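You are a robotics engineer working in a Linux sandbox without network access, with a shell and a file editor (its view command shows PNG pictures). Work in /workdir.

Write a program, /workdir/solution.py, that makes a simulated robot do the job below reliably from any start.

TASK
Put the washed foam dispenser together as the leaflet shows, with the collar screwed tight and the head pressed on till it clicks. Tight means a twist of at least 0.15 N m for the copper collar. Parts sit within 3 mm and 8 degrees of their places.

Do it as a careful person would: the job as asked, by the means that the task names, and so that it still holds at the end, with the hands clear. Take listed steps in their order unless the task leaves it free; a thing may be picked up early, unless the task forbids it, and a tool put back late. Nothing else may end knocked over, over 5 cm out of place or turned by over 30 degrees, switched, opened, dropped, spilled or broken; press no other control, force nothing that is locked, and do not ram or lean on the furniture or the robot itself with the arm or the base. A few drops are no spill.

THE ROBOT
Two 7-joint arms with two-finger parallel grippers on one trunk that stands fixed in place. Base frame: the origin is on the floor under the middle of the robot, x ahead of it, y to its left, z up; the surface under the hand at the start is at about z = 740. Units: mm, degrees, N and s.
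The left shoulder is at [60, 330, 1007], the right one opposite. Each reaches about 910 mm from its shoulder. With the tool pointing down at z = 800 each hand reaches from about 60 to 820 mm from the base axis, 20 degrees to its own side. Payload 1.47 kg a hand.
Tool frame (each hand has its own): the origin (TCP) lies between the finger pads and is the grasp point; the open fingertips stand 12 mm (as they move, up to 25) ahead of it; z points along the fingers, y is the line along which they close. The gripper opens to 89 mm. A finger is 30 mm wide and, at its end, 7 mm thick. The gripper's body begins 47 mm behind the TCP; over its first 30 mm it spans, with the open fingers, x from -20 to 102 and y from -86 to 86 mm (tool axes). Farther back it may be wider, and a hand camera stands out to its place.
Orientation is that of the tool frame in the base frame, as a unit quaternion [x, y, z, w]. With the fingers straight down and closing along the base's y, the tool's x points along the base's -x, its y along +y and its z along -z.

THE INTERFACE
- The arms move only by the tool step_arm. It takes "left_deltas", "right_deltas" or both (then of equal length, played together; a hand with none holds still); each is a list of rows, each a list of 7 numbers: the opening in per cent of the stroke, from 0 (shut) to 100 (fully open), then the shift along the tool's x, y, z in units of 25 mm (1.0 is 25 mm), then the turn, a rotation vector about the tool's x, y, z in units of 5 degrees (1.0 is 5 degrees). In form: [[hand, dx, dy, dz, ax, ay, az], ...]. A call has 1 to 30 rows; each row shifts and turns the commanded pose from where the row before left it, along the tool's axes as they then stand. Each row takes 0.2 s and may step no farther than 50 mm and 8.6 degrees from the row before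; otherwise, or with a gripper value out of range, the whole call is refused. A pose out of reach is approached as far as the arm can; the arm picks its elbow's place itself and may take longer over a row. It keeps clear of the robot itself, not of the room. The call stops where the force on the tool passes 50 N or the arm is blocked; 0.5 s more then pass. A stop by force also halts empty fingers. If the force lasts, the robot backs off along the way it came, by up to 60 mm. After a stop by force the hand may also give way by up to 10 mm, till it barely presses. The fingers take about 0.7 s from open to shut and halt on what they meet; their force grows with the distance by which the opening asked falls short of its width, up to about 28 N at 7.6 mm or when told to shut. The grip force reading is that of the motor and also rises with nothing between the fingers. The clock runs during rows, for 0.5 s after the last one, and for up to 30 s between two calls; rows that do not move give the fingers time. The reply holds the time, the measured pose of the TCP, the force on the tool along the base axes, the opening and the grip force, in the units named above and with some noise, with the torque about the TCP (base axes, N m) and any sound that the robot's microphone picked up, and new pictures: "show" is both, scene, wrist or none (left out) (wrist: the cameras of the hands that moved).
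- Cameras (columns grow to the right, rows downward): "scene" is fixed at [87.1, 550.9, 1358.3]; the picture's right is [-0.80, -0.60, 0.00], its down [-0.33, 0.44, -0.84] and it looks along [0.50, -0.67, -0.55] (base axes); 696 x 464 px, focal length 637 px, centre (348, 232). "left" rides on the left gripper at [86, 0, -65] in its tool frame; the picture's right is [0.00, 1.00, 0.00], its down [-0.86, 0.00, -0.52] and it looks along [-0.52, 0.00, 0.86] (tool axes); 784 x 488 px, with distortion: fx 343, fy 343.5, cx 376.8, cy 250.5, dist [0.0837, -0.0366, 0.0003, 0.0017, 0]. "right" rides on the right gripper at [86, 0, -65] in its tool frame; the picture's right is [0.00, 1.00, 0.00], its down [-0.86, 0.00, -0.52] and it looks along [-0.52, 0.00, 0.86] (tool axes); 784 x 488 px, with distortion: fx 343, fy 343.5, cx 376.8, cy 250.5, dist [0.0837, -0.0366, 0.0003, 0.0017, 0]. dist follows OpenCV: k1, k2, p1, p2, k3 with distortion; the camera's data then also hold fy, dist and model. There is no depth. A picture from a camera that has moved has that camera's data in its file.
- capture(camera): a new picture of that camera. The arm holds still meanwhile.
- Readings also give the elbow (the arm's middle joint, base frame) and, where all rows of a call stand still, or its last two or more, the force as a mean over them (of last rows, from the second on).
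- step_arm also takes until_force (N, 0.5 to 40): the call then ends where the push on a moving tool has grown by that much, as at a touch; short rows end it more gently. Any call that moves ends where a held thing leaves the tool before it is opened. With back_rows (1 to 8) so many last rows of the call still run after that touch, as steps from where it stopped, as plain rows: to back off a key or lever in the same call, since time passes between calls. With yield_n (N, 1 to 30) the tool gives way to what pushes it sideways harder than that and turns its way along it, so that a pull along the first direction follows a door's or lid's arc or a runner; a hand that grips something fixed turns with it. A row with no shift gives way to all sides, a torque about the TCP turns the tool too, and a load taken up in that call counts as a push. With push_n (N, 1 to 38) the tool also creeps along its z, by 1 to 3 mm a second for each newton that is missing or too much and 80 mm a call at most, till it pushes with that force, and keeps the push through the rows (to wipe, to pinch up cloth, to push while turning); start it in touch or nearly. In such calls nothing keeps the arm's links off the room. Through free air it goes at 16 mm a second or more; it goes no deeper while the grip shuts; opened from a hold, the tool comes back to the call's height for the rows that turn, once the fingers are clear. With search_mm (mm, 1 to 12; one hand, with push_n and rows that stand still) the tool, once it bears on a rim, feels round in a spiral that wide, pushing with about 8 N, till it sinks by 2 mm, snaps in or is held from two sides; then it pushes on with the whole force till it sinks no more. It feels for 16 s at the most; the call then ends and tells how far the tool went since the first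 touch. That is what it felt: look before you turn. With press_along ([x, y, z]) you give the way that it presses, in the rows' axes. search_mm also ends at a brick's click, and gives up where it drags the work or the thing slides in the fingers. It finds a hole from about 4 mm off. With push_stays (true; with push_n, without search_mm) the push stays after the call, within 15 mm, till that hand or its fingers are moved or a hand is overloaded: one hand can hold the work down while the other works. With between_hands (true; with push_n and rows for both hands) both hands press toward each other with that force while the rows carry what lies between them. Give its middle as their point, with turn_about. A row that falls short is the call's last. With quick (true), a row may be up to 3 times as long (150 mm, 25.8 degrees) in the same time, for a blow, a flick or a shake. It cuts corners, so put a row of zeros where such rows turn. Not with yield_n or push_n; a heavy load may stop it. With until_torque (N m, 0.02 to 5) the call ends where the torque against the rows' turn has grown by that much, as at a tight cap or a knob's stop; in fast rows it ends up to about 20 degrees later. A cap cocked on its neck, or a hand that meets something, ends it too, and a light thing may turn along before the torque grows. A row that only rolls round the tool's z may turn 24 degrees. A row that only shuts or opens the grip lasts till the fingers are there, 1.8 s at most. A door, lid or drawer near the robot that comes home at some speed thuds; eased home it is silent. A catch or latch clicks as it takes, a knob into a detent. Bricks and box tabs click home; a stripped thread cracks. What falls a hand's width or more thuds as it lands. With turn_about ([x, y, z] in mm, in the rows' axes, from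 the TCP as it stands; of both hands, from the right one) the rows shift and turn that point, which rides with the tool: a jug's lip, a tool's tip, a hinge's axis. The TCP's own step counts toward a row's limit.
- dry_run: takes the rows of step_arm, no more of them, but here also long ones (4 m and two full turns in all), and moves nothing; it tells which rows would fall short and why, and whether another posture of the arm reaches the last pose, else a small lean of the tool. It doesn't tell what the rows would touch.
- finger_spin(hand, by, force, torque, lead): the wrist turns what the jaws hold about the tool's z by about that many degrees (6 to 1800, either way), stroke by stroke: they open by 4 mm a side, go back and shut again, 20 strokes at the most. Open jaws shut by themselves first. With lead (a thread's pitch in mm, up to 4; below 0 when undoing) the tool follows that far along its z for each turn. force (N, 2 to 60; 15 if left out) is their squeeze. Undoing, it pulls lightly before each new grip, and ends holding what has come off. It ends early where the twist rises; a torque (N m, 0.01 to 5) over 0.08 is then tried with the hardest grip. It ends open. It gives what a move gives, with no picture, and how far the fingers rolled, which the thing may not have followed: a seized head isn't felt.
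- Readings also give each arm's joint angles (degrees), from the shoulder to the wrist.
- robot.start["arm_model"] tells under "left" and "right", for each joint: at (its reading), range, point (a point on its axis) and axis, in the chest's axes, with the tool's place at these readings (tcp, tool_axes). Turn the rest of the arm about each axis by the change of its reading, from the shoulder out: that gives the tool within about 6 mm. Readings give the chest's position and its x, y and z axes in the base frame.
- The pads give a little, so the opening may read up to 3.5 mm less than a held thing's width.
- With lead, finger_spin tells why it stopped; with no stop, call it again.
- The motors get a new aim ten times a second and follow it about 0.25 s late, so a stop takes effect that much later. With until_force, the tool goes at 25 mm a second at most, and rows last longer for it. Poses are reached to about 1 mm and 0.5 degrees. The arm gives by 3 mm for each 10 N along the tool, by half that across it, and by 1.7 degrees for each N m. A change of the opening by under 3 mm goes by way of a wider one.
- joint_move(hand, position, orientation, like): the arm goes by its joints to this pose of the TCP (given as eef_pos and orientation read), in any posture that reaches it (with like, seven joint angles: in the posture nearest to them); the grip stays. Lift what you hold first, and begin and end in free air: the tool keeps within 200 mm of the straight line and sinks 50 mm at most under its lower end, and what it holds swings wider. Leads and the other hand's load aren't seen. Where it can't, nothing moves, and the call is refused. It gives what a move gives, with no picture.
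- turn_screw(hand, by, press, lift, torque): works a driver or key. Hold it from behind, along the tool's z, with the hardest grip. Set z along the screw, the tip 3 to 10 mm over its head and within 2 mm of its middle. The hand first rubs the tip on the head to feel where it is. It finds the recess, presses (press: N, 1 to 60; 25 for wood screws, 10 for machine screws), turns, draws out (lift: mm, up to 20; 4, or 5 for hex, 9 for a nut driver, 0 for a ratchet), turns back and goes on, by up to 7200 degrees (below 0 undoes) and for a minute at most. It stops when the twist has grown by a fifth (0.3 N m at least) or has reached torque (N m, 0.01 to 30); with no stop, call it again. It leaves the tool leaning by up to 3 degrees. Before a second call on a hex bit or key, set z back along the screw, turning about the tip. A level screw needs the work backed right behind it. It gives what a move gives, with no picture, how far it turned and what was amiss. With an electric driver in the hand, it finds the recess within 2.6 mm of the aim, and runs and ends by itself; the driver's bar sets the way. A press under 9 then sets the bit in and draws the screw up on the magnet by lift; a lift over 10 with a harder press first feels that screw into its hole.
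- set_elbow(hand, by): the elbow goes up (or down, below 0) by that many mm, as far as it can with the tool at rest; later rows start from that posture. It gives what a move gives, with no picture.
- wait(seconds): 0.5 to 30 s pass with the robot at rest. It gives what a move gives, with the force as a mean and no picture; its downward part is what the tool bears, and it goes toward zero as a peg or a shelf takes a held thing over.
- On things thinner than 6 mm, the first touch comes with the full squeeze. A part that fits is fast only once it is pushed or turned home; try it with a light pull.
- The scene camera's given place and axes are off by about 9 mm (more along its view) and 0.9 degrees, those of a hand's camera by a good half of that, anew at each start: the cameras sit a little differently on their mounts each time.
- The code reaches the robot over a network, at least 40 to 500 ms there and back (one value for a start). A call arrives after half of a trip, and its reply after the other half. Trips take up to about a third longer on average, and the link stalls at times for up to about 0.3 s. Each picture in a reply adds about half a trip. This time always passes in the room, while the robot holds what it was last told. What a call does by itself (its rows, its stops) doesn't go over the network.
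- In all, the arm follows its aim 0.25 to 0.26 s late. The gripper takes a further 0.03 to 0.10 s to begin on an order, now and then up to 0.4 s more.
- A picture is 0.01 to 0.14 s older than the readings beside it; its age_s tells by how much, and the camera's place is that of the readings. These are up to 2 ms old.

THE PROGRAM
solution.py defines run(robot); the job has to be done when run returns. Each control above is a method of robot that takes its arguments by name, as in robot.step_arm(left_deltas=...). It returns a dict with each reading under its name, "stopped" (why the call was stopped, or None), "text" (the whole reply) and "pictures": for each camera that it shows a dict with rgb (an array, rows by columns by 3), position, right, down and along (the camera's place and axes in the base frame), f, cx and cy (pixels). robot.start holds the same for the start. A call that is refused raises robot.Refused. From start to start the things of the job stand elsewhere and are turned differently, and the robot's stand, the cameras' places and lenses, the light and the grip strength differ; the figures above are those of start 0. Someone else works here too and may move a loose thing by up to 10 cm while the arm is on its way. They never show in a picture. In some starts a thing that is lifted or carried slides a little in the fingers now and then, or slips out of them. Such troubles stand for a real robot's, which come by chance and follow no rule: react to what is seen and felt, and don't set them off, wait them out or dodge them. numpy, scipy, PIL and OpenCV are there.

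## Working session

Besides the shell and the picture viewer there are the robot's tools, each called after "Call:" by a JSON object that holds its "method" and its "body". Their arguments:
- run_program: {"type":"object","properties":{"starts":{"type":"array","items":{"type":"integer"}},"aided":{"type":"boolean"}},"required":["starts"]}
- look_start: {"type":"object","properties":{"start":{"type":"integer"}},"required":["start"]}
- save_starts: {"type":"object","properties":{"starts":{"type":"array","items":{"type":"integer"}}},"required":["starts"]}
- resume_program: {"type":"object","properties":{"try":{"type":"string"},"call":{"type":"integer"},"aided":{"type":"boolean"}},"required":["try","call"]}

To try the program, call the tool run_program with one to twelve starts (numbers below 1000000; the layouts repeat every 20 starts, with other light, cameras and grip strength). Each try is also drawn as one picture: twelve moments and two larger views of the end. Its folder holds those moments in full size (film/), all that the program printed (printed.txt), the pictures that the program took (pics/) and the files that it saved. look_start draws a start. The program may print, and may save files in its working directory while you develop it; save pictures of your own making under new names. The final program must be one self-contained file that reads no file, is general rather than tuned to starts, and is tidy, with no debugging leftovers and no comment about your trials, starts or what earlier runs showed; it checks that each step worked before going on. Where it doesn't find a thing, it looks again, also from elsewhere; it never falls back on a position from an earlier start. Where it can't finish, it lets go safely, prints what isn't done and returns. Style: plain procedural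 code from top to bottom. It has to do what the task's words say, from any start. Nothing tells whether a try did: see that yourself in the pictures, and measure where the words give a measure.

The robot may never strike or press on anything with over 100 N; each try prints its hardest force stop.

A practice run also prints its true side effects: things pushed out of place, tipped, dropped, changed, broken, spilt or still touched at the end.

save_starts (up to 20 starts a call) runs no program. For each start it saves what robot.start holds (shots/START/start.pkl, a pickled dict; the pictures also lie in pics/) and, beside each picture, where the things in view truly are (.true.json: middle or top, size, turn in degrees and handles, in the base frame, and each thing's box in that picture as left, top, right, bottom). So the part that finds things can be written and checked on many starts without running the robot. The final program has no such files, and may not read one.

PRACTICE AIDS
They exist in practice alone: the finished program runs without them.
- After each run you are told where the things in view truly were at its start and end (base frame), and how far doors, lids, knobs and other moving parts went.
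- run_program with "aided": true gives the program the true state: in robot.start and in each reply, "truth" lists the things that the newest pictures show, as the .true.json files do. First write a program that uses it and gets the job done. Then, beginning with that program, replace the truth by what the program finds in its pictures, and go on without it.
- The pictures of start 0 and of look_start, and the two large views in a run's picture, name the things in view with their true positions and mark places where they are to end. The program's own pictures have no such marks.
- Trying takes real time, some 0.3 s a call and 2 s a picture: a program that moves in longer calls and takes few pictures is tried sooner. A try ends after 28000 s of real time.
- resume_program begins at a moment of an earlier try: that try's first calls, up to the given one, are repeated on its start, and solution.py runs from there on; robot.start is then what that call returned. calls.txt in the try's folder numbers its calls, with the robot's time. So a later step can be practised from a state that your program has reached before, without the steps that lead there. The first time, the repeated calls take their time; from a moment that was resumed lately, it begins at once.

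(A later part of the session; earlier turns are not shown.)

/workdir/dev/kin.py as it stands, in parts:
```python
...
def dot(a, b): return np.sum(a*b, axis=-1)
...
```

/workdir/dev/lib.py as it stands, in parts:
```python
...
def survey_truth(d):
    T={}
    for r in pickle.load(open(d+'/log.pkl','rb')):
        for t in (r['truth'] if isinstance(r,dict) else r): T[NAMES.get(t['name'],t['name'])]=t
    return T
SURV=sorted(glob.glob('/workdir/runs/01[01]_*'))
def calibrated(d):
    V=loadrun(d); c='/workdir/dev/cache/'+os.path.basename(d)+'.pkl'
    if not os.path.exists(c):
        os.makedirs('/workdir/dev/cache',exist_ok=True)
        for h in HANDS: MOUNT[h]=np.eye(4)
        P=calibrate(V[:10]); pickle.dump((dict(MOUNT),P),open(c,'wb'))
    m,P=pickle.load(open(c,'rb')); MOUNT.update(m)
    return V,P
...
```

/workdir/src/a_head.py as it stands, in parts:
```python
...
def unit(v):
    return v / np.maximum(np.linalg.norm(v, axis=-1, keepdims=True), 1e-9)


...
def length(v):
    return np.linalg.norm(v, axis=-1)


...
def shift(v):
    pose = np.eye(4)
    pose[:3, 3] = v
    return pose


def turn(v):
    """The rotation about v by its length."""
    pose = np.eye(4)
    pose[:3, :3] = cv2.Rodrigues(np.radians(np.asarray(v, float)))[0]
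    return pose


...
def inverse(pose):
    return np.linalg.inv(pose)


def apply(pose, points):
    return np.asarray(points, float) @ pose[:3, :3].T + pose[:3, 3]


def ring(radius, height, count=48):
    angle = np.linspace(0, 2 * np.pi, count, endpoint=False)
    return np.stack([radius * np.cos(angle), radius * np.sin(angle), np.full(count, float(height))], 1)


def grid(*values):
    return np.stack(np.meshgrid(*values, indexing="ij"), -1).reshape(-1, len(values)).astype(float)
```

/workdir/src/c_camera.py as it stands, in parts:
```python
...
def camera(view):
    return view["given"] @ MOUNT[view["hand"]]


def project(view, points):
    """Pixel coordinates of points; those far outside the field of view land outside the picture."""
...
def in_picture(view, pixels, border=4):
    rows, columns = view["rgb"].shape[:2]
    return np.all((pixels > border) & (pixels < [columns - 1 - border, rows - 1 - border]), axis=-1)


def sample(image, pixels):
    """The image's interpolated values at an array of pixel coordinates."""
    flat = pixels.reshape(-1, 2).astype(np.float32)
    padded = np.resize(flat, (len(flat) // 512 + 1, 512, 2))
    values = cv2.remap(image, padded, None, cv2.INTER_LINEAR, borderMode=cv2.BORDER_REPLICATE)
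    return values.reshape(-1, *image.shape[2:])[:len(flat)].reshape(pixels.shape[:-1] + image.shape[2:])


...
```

```bash
cd /workdir; cat > src/b_data.py <<'E'
# ------------------------------------------------------------------ the things and the robot


def lathe(*outline):
    """The corners of a convex turned piece, from (radius, height) pairs."""
    return np.concatenate([ring(radius, height) for radius, height in outline])


def tube(radius, low, high):
    return lathe((radius, low), (radius, high))


# Each thing is a list of convex pieces.
PIECES = {
    "mat": [grid((-80, 80), (-130, 130), (0, 5))],
    "bottle": [lathe((27, 0), (30, 4), (30, 94), (28.5, 99), (25, 103), (19, 107)), tube(19, 107, 125)],
    "barrel": [tube(3.2, 0, 51), lathe((3.2, 51), (9, 55), (9, 79)), lathe((9, 79), (15.6, 84), (15.6, 110)),
               tube(19, 110, 118)],
    "rod": [tube(6, 0, 10), lathe((4, 10), (4, 62), (3, 64.6), (1, 66))],
    "spring": [tube(6.2, 0, 36)],
    "piston": [tube(13, 0, 10), tube(8, 10, 47)],
    "screen": [tube(5.3, 0, 22)],
    "collar": [tube(23.5, 0, 25), tube(10.6, 25, 33)],
    "head": [tube(11, 0, 22), tube(16, 22, 34), grid((12, 38), (-6, 6), (24, 33))],
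}
# Circles that show on end faces: radius, height and the way that the face looks.
RIMS = {
    "mat": [], "rod": [], "spring": [],
    "bottle": [(18.5, 125, 1), (16.3, 125, 1)],
    "barrel": [(19, 118, 1), (13.7, 118, 1), (19, 110, -1)],
    "piston": [(8, 47, 1), (6, 47, 1), (13, 10, 1), (13, 0, -1)],
    "screen": [(4.3, 22, 1)],
    "collar": [(23, 25, 1), (10.6, 33, 1), (8.8, 33, 1), (20, 0, -1)],
    "head": [],
}

HANDS = ("left", "right")
MOUNT = {hand: np.eye(4) for hand in HANDS}  # how each camera sits, against its given place
READ = {}  # the newest readings
WHERE = {}  # each thing's pose


def tool(hand):
    pose = shift(READ[hand + "_eef_pos"])
    pose[:3, :3] = Rotation.from_quat(READ[hand + "_orientation"]).as_matrix()
    return pose


def opening(hand):
    return READ[hand + "_gripper_width"]


def fingertip(width):
    """How far the fingertips stand ahead of the TCP; they swing on 55 mm links."""
    return np.sqrt(55 ** 2 - (width / 2 - 9) ** 2) - 30


def hand_boxes(width):
    """The hand as boxes (low corner, high corner) in the tool frame; the first two are the fingertips."""
    gap, tip = width / 2, fingertip(width)
    finger = [[(-15, gap, tip - 19), (15, gap + 6.5, tip)], [(-15, gap, tip - 58), (15, gap + 12, tip - 19)],
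              [(-19, gap + 3, tip - 70), (19, gap + 28, tip - 36)], [(-20, gap + 3, -85), (20, 66 + gap * 0.45, tip - 58)]]
    pairs = [np.sort(np.array(box) * (1, side, 1), axis=0) for box in finger for side in (1, -1)]
    body = [[(-38, -62, -165), (38, 62, -68)], [(-50, -45, -250), (50, 45, -100)],
            [(62, -24, -118), (128, 24, -47)], [(30, -12, -175), (100, 12, -90)]]
    return np.array(pairs + body, float)


E
cat > src/d_fit.py <<'E'
# ------------------------------------------------------------------ fitting a thing's shape to pictures


def bounds(name):
    return np.array([(piece.min(0), piece.max(0)) for piece in PIECES[name]])


def behind(eye, points, pose, boxes):
    """Which points are hidden from the eye by any of these boxes."""
    back = inverse(pose)
    start = apply(back, eye)
    rays = apply(back, points) - start + 1e-9
    hits = (boxes - start) / rays[:, None, None]
    enter, leave = hits.min(2).max(2), hits.max(2).min(2)
    return np.any((enter < leave) & (enter > 0.02) & (enter < 1), axis=1)


def visible(view, points, name):
    """Which points of a thing this picture shows, given the hands and the other things."""
    eye = camera(view)[:3, 3]
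    shown = in_picture(view, project(view, points))
    for pose, width in view["hands"].values():
        shown &= ~behind(eye, points, pose, hand_boxes(width) + [[-1.2], [1.2]])
    for other, pose in WHERE.items():
        if other not in (name, "mat", "spring"):
            shown &= ~behind(eye, points, pose, bounds(other) * (0.9, 0.9, 1))
    return shown


def outline(name, pose, view):
    """Points (in the thing's frame) along its edges in this picture, and their outward normals there."""
    eye = apply(inverse(pose), camera(view)[:3, 3])
    rims = [ring(radius, height) for radius, height, way in RIMS[name] if (eye[2] - height) * way > 0.3 * length(eye)]
    points, normals, hulls = [], [], []
    for piece in PIECES[name] + rims:
        pixels = project(view, apply(pose, piece))
        order = cv2.convexHull(pixels.astype(np.float32), returnPoints=False)[:, 0]
        order = np.r_[order, order[0]]
        sides = np.diff(pixels[order], axis=0)
        outward = unit(sides[:, ::-1] * (1, -1))
        run = np.r_[0, np.cumsum(length(sides))]
        stops = np.arange(0.5, run[-1], max(2.0, run[-1] / 150))
        points.append(np.stack([np.interp(stops, run, piece[order, k]) for k in range(3)], 1))
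        normals.append(outward[np.searchsorted(run, stops) - 1])
        hulls.append((outward, dot(outward, pixels[order[:-1]])))
    points, normals = np.concatenate(points), np.concatenate(normals)
    placed = apply(pose, points)
    pixels, keep = project(view, placed), visible(view, placed, name)
    for (low, high), (outward, offset) in zip(bounds(name), hulls):
        nearer = np.where(eye[2] > points[:, 2], high[2] > points[:, 2] + 0.5, low[2] < points[:, 2] - 0.5)
        keep &= ~(nearer & np.all(pixels @ outward.T - offset < -0.7, axis=1))
    return points[keep], normals[keep]


E
cat >> dev/lib.py <<'E'
def H(name): return bounds(name)[:,1,2].max()
def true_pose(name,t):
    c=np.array(t['centre'],float)
    if name=='barrel' and t['tilt']>80: return shift(c)@turn(Z*(t['yaw']-90))@turn(X*90)@shift(-Z*59)
    if name=='mat': return shift([c[0],c[1],740])@turn(Z*(t['yaw']+90))
    if t['tilt']>1: return None
    T=shift([c[0],c[1],t['foot_top_z'][0]])@turn(Z*t['yaw'])
    return T@shift(-X*11) if name=='head' else T
def crop(v,name,pose,size=160,pad=1.25,draw=True,label=''):
    px=project(v,apply(pose,np.concatenate(PIECES[name]))); c=(px.min(0)+px.max(0))/2; r=max((px.max(0)-px.min(0)).max()/2*pad,14); s=size/2/r
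    M=np.array([[s,0,size/2-s*c[0]],[0,s,size/2-s*c[1]]])
    im=cv2.warpAffine(v['rgb'][...,::-1],M,(size,size),flags=cv2.INTER_CUBIC)
    if draw:
        p,n=outline(name,pose,v)
        for q in (project(v,apply(pose,p))-c)*s+size/2:
            x,y=int(round(q[0])),int(round(q[1]))
            if 0<=x<size and 0<=y<size: im[y,x]=(255,0,255) if name in('screen','mat','barrel') else (0,255,0)
    if label: cv2.putText(im,label,(2,11),0,.36,(0,255,255),1)
    return im
def sheet(ims,cols,f='v/a.png'):
    ims=list(ims)
    while len(ims)%cols: ims.append(ims[0]*0)
    cv2.imwrite(f,np.vstack([np.hstack(ims[i:i+cols]) for i in range(0,len(ims),cols)]))
E
cat > dev/t.py <<'E'
exec(open('/workdir/dev/lib.py').read())
from collections import defaultdict
A=defaultdict(list);W=[]
for d in SURV:
    V,P=calibrated(d); T=survey_truth(d); WHERE.clear()
    for n in PIECES:
        p=true_pose(n,T[n])
        if p is not None: WHERE[n]=p
    for v in V:
        l=np.log(cv2.GaussianBlur(v['rgb'].astype(np.float32),None,.7)+8); f=np.dstack([l.mean(2),l[...,0]-l[...,1],l[...,1]-l[...,2]])
        wood=(f[...,1]>.12)&(f[...,2]>.2)
        if wood.mean()<.05: continue
        w=np.median(f[wood],0); W.append(w)
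        g=f-w+[0,.33,.40]
        A['wood'].append(g[wood][::300])
        for n,p in WHERE.items():
            pts=np.concatenate([(lambda b:(b[0]+b[1])/2+(np.random.rand(30,3)-.5)*(b[1]-b[0])*[.5,.5,.8])(b) for b in bounds(n)]); pts=apply(p,pts)
            pts=pts[visible(v,pts,n)]
            if len(pts): A[n].append(sample(g.astype(np.float32),project(v,pts)))
print('wood ref',np.percentile(W,[2,25,50,75,98],axis=0).T.ravel())
for n,a in A.items():
    a=np.concatenate(a); a=np.c_[a,np.degrees(np.arctan2(a[:,2],a[:,1])).round()]; print(n.ljust(7),*np.percentile(a,[3,20,50,80,97],axis=0).T)
V,P=calibrated(SURV[0]);T=survey_truth(SURV[0]);WHERE.clear()
sheet([crop(v,n,true_pose(n,T[n]),190) for v in (V[4],V[7],V[9]) for n in list(PIECES)[1:]],8)
E
python3 dev/t.py
```

```text
wood ref [3.99 4.34 4.57 4.67 4.94 0.2  0.21 0.24 0.27 0.32 0.26 0.28 0.32 0.36 0.43]
wood    [-0.72 -0.24 -0.    0.23  0.64] [0.26 0.31 0.33 0.35 0.4 ] [0.29 0.36 0.4  0.43 0.47] [45. 49. 50. 52. 54.]
mat     [-0.47 -0.1   0.07  0.32  0.72] [-0.12 -0.09 -0.08 -0.06 -0.03] [0.05 0.08 0.1  0.12 0.15] [ 98. 117. 126. 137. 156.]
bottle  [-0.74 -0.35  0.07  0.48  0.81] [0.14 0.17 0.2  0.22 0.26] [0.15 0.2  0.24 0.3  0.35] [45. 48. 51. 54. 56.]
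barrel  [-0.32  0.31  0.55  0.76  1.11] [0.06 0.09 0.11 0.12 0.14] [0.04 0.07 0.09 0.12 0.15] [28. 37. 42. 47. 53.]
rod     [-0.85 -0.5  -0.25  0.03  0.41] [-0.5  -0.43 -0.34 -0.24 -0.1 ] [-0.41 -0.36 -0.32 -0.23  0.01] [-153. -142. -138. -135.  120.]
spring  [-0.87 -0.37 -0.07  0.27  0.65] [0.03 0.11 0.14 0.18 0.25] [0.02 0.08 0.11 0.15 0.24] [15. 33. 38. 42. 52.]
piston  [-1.2  -0.49 -0.15  0.17  0.57] [0.2  0.29 0.32 0.35 0.45] [0.74 1.01 1.15 1.24 1.45] [68. 72. 74. 76. 78.]
screen  [-0.89 -0.58 -0.21  0.21  0.56] [-0.55 -0.46 -0.3  -0.02  0.1 ] [0.11 0.23 0.5  0.59 0.66] [ 52.  95. 120. 130. 137.]
collar  [-2.41 -1.82 -0.71 -0.14  0.48] [0.29 0.48 0.58 0.72 0.89] [0.13 0.29 0.42 0.57 0.76] [17. 31. 37. 40. 44.]
head    [-1.26 -0.79 -0.47 -0.05  0.49] [0.08 0.1  0.13 0.25 0.34] [-0.01  0.04  0.08  0.23  0.4 ] [-5. 21. 32. 44. 51.]
```

View /workdir/v/a.png

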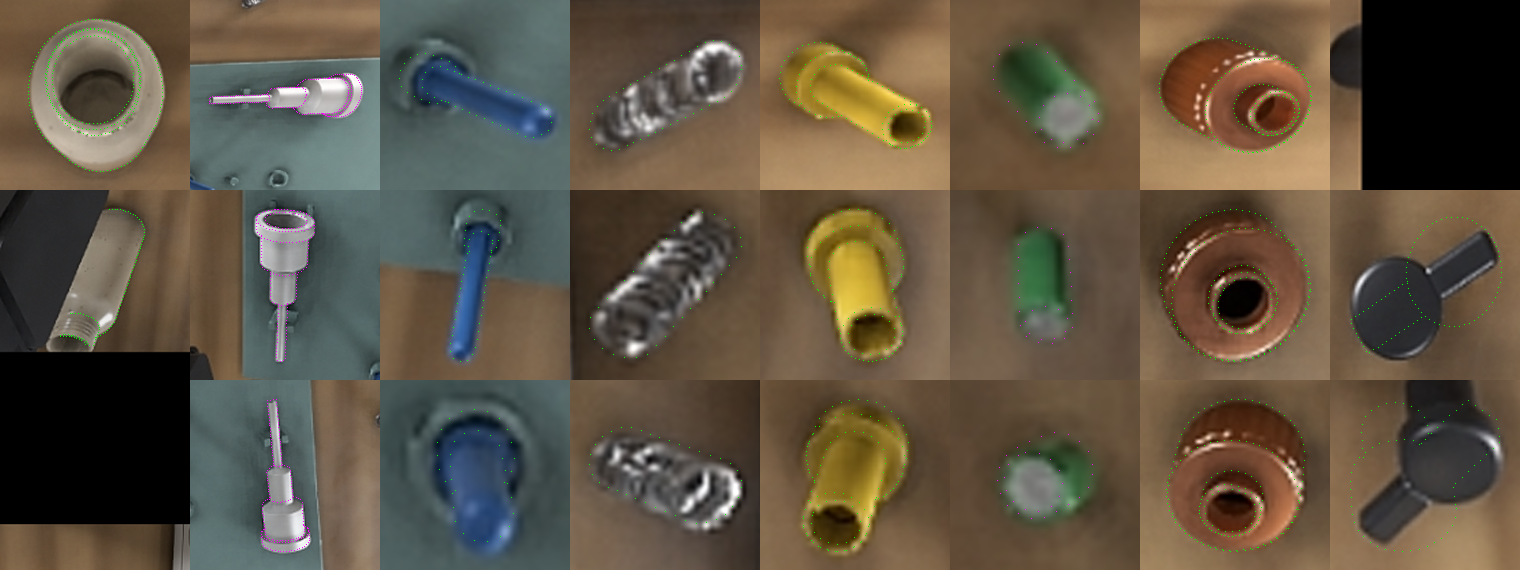

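```bash
cd /workdir && ls -la . src dev && cat src/a_head.py src/b_data.py
```

```text
.:
total 52
drwxr-xr-x  9 agent agent 4096 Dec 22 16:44 .
drwxr-xr-x 22 root  root  4096 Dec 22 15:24 ..
drwxr-xr-x  3 agent agent 4096 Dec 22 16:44 dev
drwxr-xr-x  2 agent agent 4096 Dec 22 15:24 pics
drwxr-xr-x 26 agent agent 4096 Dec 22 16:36 runs
drwxr-xr-x 22 agent agent 4096 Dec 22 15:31 shots
-rw-r--r--  1 agent agent 9601 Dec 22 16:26 solution.py
drwxr-xr-x  2 agent agent 4096 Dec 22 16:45 src
drwxr-xr-x  3 agent agent 4096 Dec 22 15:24 start0
drwxr-xr-x  2 agent agent 4096 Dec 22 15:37 v

dev:
total 44
drwxr-xr-x 3 agent agent 4096 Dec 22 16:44 .
drwxr-xr-x 9 agent agent 4096 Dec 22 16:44 ..
-rw-r--r-- 1 agent agent 2287 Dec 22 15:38 ba.py
-rw-r--r-- 1 agent agent 5939 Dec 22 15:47 base0.py
drwxr-xr-x 2 agent agent 4096 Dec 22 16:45 cache
-rw-r--r-- 1 agent agent 3033 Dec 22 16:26 kin.py
-rw-r--r-- 1 agent agent 3063 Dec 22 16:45 lib.py
-rw-r--r-- 1 agent agent  793 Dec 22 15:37 mont.py
-rw-r--r-- 1 agent agent  598 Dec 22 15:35 summ.py
-rw-r--r-- 1 agent agent 1294 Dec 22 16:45 t.py

src:
total 28
drwxr-xr-x 2 agent agent 4096 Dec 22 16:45 .
drwxr-xr-x 9 agent agent 4096 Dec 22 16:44 ..
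-rw-r--r-- 1 agent agent 1882 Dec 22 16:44 a_head.py
-rw-r--r-- 1 agent agent 2748 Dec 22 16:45 b_data.py
-rw-r--r-- 1 agent agent 5008 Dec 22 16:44 c_camera.py
-rw-r--r-- 1 agent agent 2581 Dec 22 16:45 d_fit.py
"""Puts the foam dispenser together: barrel, rod, spring, piston, screen, collar, head.

Lengths are in mm and angles in degrees. A pose is a 4 x 4 matrix in the base frame. A thing's own
frame has its origin in the middle of its foot and its z along its axis, upward once assembled.
"""
import itertools

import cv2
import numpy as np
from scipy.optimize import least_squares
from scipy.spatial.transform import Rotation

# ------------------------------------------------------------------ geometry

X, Y, Z = np.eye(3)


def unit(v):
    return v / np.maximum(np.linalg.norm(v, axis=-1, keepdims=True), 1e-9)


def dot(a, b):
    return np.sum(a * b, axis=-1)


def length(v):
    return np.linalg.norm(v, axis=-1)


def wrap(angle):
    return (angle + 180) % 360 - 180


def bearing(v):
    return np.degrees(np.arctan2(v[1], v[0]))


def between(a, b):
    return np.degrees(np.arccos(np.clip(dot(unit(a), unit(b)), -1, 1)))


def shift(v):
    pose = np.eye(4)
    pose[:3, 3] = v
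    return pose


def turn(v):
    """The rotation about v by its length."""
    pose = np.eye(4)
    pose[:3, :3] = cv2.Rodrigues(np.radians(np.asarray(v, float)))[0]
    return pose


def swing(a, b):
    """The smallest rotation that takes direction a to direction b."""
    return turn(unit(np.cross(a, b)) * between(a, b))


def about(point, rotation):
    return shift(point) @ rotation @ shift(-np.asarray(point))


def inverse(pose):
    return np.linalg.inv(pose)


def apply(pose, points):
    return np.asarray(points, float) @ pose[:3, :3].T + pose[:3, 3]


def ring(radius, height, count=48):
    angle = np.linspace(0, 2 * np.pi, count, endpoint=False)
    return np.stack([radius * np.cos(angle), radius * np.sin(angle), np.full(count, float(height))], 1)


def grid(*values):
    return np.stack(np.meshgrid(*values, indexing="ij"), -1).reshape(-1, len(values)).astype(float)


# ------------------------------------------------------------------ the things and the robot


def lathe(*outline):
    """The corners of a convex turned piece, from (radius, height) pairs."""
    return np.concatenate([ring(radius, height) for radius, height in outline])


def tube(radius, low, high):
    return lathe((radius, low), (radius, high))


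# Each thing is a list of convex pieces.
PIECES = {
    "mat": [grid((-80, 80), (-130, 130), (0, 5))],
    "bottle": [lathe((27, 0), (30, 4), (30, 94), (28.5, 99), (25, 103), (19, 107)), tube(19, 107, 125)],
    "barrel": [tube(3.2, 0, 51), lathe((3.2, 51), (9, 55), (9, 79)), lathe((9, 79), (15.6, 84), (15.6, 110)),
               tube(19, 110, 118)],
    "rod": [tube(6, 0, 10), lathe((4, 10), (4, 62), (3, 64.6), (1, 66))],
    "spring": [tube(6.2, 0, 36)],
    "piston": [tube(13, 0, 10), tube(8, 10, 47)],
    "screen": [tube(5.3, 0, 22)],
    "collar": [tube(23.5, 0, 25), tube(10.6, 25, 33)],
    "head": [tube(11, 0, 22), tube(16, 22, 34), grid((12, 38), (-6, 6), (24, 33))],
}
# Circles that show on end faces: radius, height and the way that the face looks.
RIMS = {
    "mat": [], "rod": [], "spring": [],
    "bottle": [(18.5, 125, 1), (16.3, 125, 1)],
    "barrel": [(19, 118, 1), (13.7, 118, 1), (19, 110, -1)],
    "piston": [(8, 47, 1), (6, 47, 1), (13, 10, 1), (13, 0, -1)],
    "screen": [(4.3, 22, 1)],
    "collar": [(23, 25, 1), (10.6, 33, 1), (8.8, 33, 1), (20, 0, -1)],
    "head": [],
}

HANDS = ("left", "right")
MOUNT = {hand: np.eye(4) for hand in HANDS}  # how each camera sits, against its given place
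READ = {}  # the newest readings
WHERE = {}  # each thing's pose


def tool(hand):
    pose = shift(READ[hand + "_eef_pos"])
    pose[:3, :3] = Rotation.from_quat(READ[hand + "_orientation"]).as_matrix()
    return pose


def opening(hand):
    return READ[hand + "_gripper_width"]


def fingertip(width):
    """How far the fingertips stand ahead of the TCP; they swing on 55 mm links."""
    return np.sqrt(55 ** 2 - (width / 2 - 9) ** 2) - 30


def hand_boxes(width):
    """The hand as boxes (low corner, high corner) in the tool frame; the first two are the fingertips."""
    gap, tip = width / 2, fingertip(width)
    finger = [[(-15, gap, tip - 19), (15, gap + 6.5, tip)], [(-15, gap, tip - 58), (15, gap + 12, tip - 19)],
              [(-19, gap + 3, tip - 70), (19, gap + 28, tip - 36)], [(-20, gap + 3, -85), (20, 66 + gap * 0.45, tip - 58)]]
    pairs = [np.sort(np.array(box) * (1, side, 1), axis=0) for box in finger for side in (1, -1)]
    body = [[(-38, -62, -165), (38, 62, -68)], [(-50, -45, -250), (50, 45, -100)],
            [(62, -24, -118), (128, 24, -47)], [(30, -12, -175), (100, 12, -90)]]
    return np.array(pairs + body, float)
```

```bash
cd /workdir && cat src/c_camera.py src/d_fit.py dev/lib.py
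```

```text
# ------------------------------------------------------------------ cameras


def make_view(hand, picture):
    """A hand camera's picture, with its pose and the hands' poses at that moment."""
    given = shift(picture["position"])
    given[:3, :3] = Rotation.from_matrix(np.array([picture[k] for k in ("right", "down", "along")]).T).as_matrix()
    lens = np.array([[picture["f"], 0, picture["cx"]], [0, picture.get("fy", picture["f"]), picture["cy"]], [0, 0, 1]])
    return {"hand": hand, "given": given, "lens": lens, "dist": np.array(picture.get("dist", np.zeros(5)), float),
            "rgb": np.ascontiguousarray(picture["rgb"], np.uint8), "maps": {},
            "hands": {h: (tool(h), opening(h)) for h in HANDS}}


def camera(view):
    return view["given"] @ MOUNT[view["hand"]]


def project(view, points):
    """Pixel coordinates of points; those far outside the field of view land outside the picture."""
    pose = camera(view)
    local = (np.asarray(points, float) - pose[:3, 3]) @ pose[:3, :3]
    depth = np.maximum(local[..., 2], 1.0)
    x, y = np.clip(local[..., 0] / depth, -1.25, 1.25), np.clip(local[..., 1] / depth, -0.9, 0.9)
    k1, k2, p1, p2, k3 = view["dist"]
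    r2 = x * x + y * y
    gain = 1 + r2 * (k1 + r2 * (k2 + r2 * k3))
    u = x * gain + 2 * p1 * x * y + p2 * (r2 + 2 * x * x)
    v = y * gain + 2 * p2 * x * y + p1 * (r2 + 2 * y * y)
    lens = view["lens"]
    return np.stack([u * lens[0, 0] + lens[0, 2], v * lens[1, 1] + lens[1, 2]], -1)


def in_picture(view, pixels, border=4):
    rows, columns = view["rgb"].shape[:2]
    return np.all((pixels > border) & (pixels < [columns - 1 - border, rows - 1 - border]), axis=-1)


def sample(image, pixels):
    """The image's interpolated values at an array of pixel coordinates."""
    flat = pixels.reshape(-1, 2).astype(np.float32)
    padded = np.resize(flat, (len(flat) // 512 + 1, 512, 2))
    values = cv2.remap(image, padded, None, cv2.INTER_LINEAR, borderMode=cv2.BORDER_REPLICATE)
    return values.reshape(-1, *image.shape[2:])[:len(flat)].reshape(pixels.shape[:-1] + image.shape[2:])


def keypoints(view):
    """Directions (in the camera's frame) and descriptors of the picture's distinct spots."""
    if "spots" not in view:
        grey = np.log(cv2.cvtColor(view["rgb"], cv2.COLOR_RGB2GRAY) + np.float32(25))
        even = np.clip(128 + 120 * (grey - cv2.GaussianBlur(grey, None, 30)), 0, 255).astype(np.uint8)
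        spots, marks = cv2.SIFT_create(1500, contrastThreshold=0.025, enable_precise_upscale=True).detectAndCompute(even, None)
        pixels = np.array([spot.pt for spot in spots]).reshape(-1, 1, 2)
        flat = cv2.undistortPointsIter(pixels, view["lens"], view["dist"], None, None, (3, 20, 1e-6))[:, 0]
        view["spots"] = unit(np.c_[flat, np.ones(len(flat))]), np.sqrt(marks / marks.sum(1, keepdims=True))
    return view["spots"]


def crossings(pairs):
    """Where matched rays meet, by how many pixels they miss, and the angle between them."""
    found = []
    for first, second, rays_a, rays_b in pairs:
        pose_a, pose_b = camera(first), camera(second)
        a, b, base = rays_a @ pose_a[:3, :3].T, rays_b @ pose_b[:3, :3].T, pose_b[:3, 3] - pose_a[:3, 3]
        normal = np.cross(a, b)
        sine2 = dot(normal, normal) + 1e-12
        far_a, far_b = dot(np.cross(base, b), normal) / sine2, dot(np.cross(base, a), normal) / sine2
        miss = unit(normal) @ base / np.hypot(far_a, far_b) * first["lens"][0, 0]
        angle = between(a, b) * (np.minimum(far_a, far_b) > 120)
        found.append(np.c_[pose_a[:3, 3] + a * far_a[:, None], miss, angle])
    found = np.concatenate(found)
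    return found[:, :3], found[:, 3], found[:, 4]


def calibrate(views):
    """Finds how both cameras sit on their mounts; returns the points of the room seen on the way."""
    pairs = []
    for first, second in itertools.combinations(views, 2):
        (rays_a, marks_a), (rays_b, marks_b) = keypoints(first), keypoints(second)
        matches = [(m.queryIdx, m.trainIdx) for m, n in cv2.BFMatcher().knnMatch(marks_a, marks_b, k=2)
                   if m.distance < 0.8 * n.distance]
        if matches and length(first["given"][:3, 3] - second["given"][:3, 3]) > 30:
            i, j = np.array(matches).T
            points, miss, angle = crossings([(first, second, rays_a[i], rays_b[j])])
            keep = (abs(miss) < 15) & (angle > 5) & (points[:, 2] > -100)
            pairs.append((first, second, rays_a[i[keep]], rays_b[j[keep]]))

    def misses(errors):
        for hand, error in zip(HANDS, errors.reshape(2, 6)):
            MOUNT[hand] = shift(error[:3] * 3) @ turn(error[3:] * 0.4)
        return np.r_[crossings(pairs)[1], 0.2 * errors]

    errors = np.zeros(12)
    for loss, scale in (("soft_l1", 0.5), ("cauchy", 0.3)):
        errors = least_squares(misses, errors, loss=loss, f_scale=scale, xtol=1e-3, max_nfev=25).x
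    misses(errors)
    points, miss, angle = crossings(pairs)
    return points[(abs(miss) < 0.6) & (angle > 10)]


# ------------------------------------------------------------------ fitting a thing's shape to pictures


def bounds(name):
    return np.array([(piece.min(0), piece.max(0)) for piece in PIECES[name]])


def behind(eye, points, pose, boxes):
    """Which points are hidden from the eye by any of these boxes."""
    back = inverse(pose)
    start = apply(back, eye)
    rays = apply(back, points) - start + 1e-9
    hits = (boxes - start) / rays[:, None, None]
    enter, leave = hits.min(2).max(2), hits.max(2).min(2)
    return np.any((enter < leave) & (enter > 0.02) & (enter < 1), axis=1)


def visible(view, points, name):
    """Which points of a thing this picture shows, given the hands and the other things."""
    eye = camera(view)[:3, 3]
    shown = in_picture(view, project(view, points))
    for pose, width in view["hands"].values():
        shown &= ~behind(eye, points, pose, hand_boxes(width) + [[-1.2], [1.2]])
    for other, pose in WHERE.items():
        if other not in (name, "mat", "spring"):
            shown &= ~behind(eye, points, pose, bounds(other) * (0.9, 0.9, 1))
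    return shown


def outline(name, pose, view):
    """Points (in the thing's frame) along its edges in this picture, and their outward normals there."""
    eye = apply(inverse(pose), camera(view)[:3, 3])
    rims = [ring(radius, height) for radius, height, way in RIMS[name] if (eye[2] - height) * way > 0.3 * length(eye)]
    points, normals, hulls = [], [], []
    for piece in PIECES[name] + rims:
        pixels = project(view, apply(pose, piece))
        order = cv2.convexHull(pixels.astype(np.float32), returnPoints=False)[:, 0]
        order = np.r_[order, order[0]]
        sides = np.diff(pixels[order], axis=0)
        outward = unit(sides[:, ::-1] * (1, -1))
        run = np.r_[0, np.cumsum(length(sides))]
        stops = np.arange(0.5, run[-1], max(2.0, run[-1] / 150))
        points.append(np.stack([np.interp(stops, run, piece[order, k]) for k in range(3)], 1))
        normals.append(outward[np.searchsorted(run, stops) - 1])
        hulls.append((outward, dot(outward, pixels[order[:-1]])))
    points, normals = np.concatenate(points), np.concatenate(normals)
    placed = apply(pose, points)
    pixels, keep = project(view, placed), visible(view, placed, name)
    for (low, high), (outward, offset) in zip(bounds(name), hulls):
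        nearer = np.where(eye[2] > points[:, 2], high[2] > points[:, 2] + 0.5, low[2] < points[:, 2] - 0.5)
        keep &= ~(nearer & np.all(pixels @ outward.T - offset < -0.7, axis=1))
    return points[keep], normals[keep]


import glob,json,pickle,os,sys,time
for _f in sorted(glob.glob('/workdir/src/*.py')): exec(compile(open(_f).read(),_f,'exec'))
np.set_printoptions(suppress=True,precision=2,linewidth=200)
NOM=np.eye(4); NOM[:3,:3]=np.array([[0,1,0],[-.8551,0,-.5185],[-.5185,0,.8551]]).T; NOM[:3,3]=[86,0,-65.2]
NAMES={'stoneware dispenser':'bottle','pump barrel':'barrel','valve rod':'rod','pump spring':'spring','pump piston':'piston','foam screen':'screen','copper collar':'collar','foamer head':'head','small silicone mat':'mat','foam dispenser leaflet':'leaflet'}
def setread(h,T,w):
    READ[h+'_eef_pos']=T[:3,3]; READ[h+'_orientation']=Rotation.from_matrix(T[:3,:3]).as_quat(); READ[h+'_gripper_width']=w
def loadview(f,w=88.7):
    j=json.load(open(f.replace('.png','.json'))); j['rgb']=cv2.imread(f)[...,::-1].copy()
    h='left' if 'left' in f else 'right'
    for k in HANDS: setread(k,shift([0,0,3000]),w)
    v=make_view(h,j); v['hands'][h]=(v['given']@inverse(NOM),w); v['file']=f
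    return v
def loadrun(d):
    return [loadview(f) for f in sorted(glob.glob(d+'/pics/*.png')) if 'scene' not in f]
def survey_truth(d):
    T={}
    for r in pickle.load(open(d+'/log.pkl','rb')):
        for t in (r['truth'] if isinstance(r,dict) else r): T[NAMES.get(t['name'],t['name'])]=t
    return T
SURV=sorted(glob.glob('/workdir/runs/01[01]_*'))
def calibrated(d):
    V=loadrun(d); c='/workdir/dev/cache/'+os.path.basename(d)+'.pkl'
    if not os.path.exists(c):
        os.makedirs('/workdir/dev/cache',exist_ok=True)
        for h in HANDS: MOUNT[h]=np.eye(4)
        P=calibrate(V[:10]); pickle.dump((dict(MOUNT),P),open(c,'wb'))
    m,P=pickle.load(open(c,'rb')); MOUNT.update(m)
    return V,P
def six(T): return np.r_[T[:3,3],np.degrees(Rotation.from_matrix(T[:3,:3]).as_rotvec())]
def H(name): return bounds(name)[:,1,2].max()
def true_pose(name,t):
    c=np.array(t['centre'],float)
    if name=='barrel' and t['tilt']>80: return shift(c)@turn(Z*(t['yaw']-90))@turn(X*90)@shift(-Z*59)
    if name=='mat': return shift([c[0],c[1],740])@turn(Z*(t['yaw']+90))
    if t['tilt']>1: return None
    T=shift([c[0],c[1],t['foot_top_z'][0]])@turn(Z*t['yaw'])
    return T@shift(-X*11) if name=='head' else T
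def crop(v,name,pose,size=160,pad=1.25,draw=True,label=''):
    px=project(v,apply(pose,np.concatenate(PIECES[name]))); c=(px.min(0)+px.max(0))/2; r=max((px.max(0)-px.min(0)).max()/2*pad,14); s=size/2/r
    M=np.array([[s,0,size/2-s*c[0]],[0,s,size/2-s*c[1]]])
    im=cv2.warpAffine(v['rgb'][...,::-1],M,(size,size),flags=cv2.INTER_CUBIC)
    if draw:
        p,n=outline(name,pose,v)
        for q in (project(v,apply(pose,p))-c)*s+size/2:
            x,y=int(round(q[0])),int(round(q[1]))
            if 0<=x<size and 0<=y<size: im[y,x]=(255,0,255) if name in('screen','mat','barrel') else (0,255,0)
    if label: cv2.putText(im,label,(2,11),0,.36,(0,255,255),1)
    return im
def sheet(ims,cols,f='v/a.png'):
    ims=list(ims)
    while len(ims)%cols: ims.append(ims[0]*0)
    cv2.imwrite(f,np.vstack([np.hstack(ims[i:i+cols]) for i in range(0,len(ims),cols)]))
```

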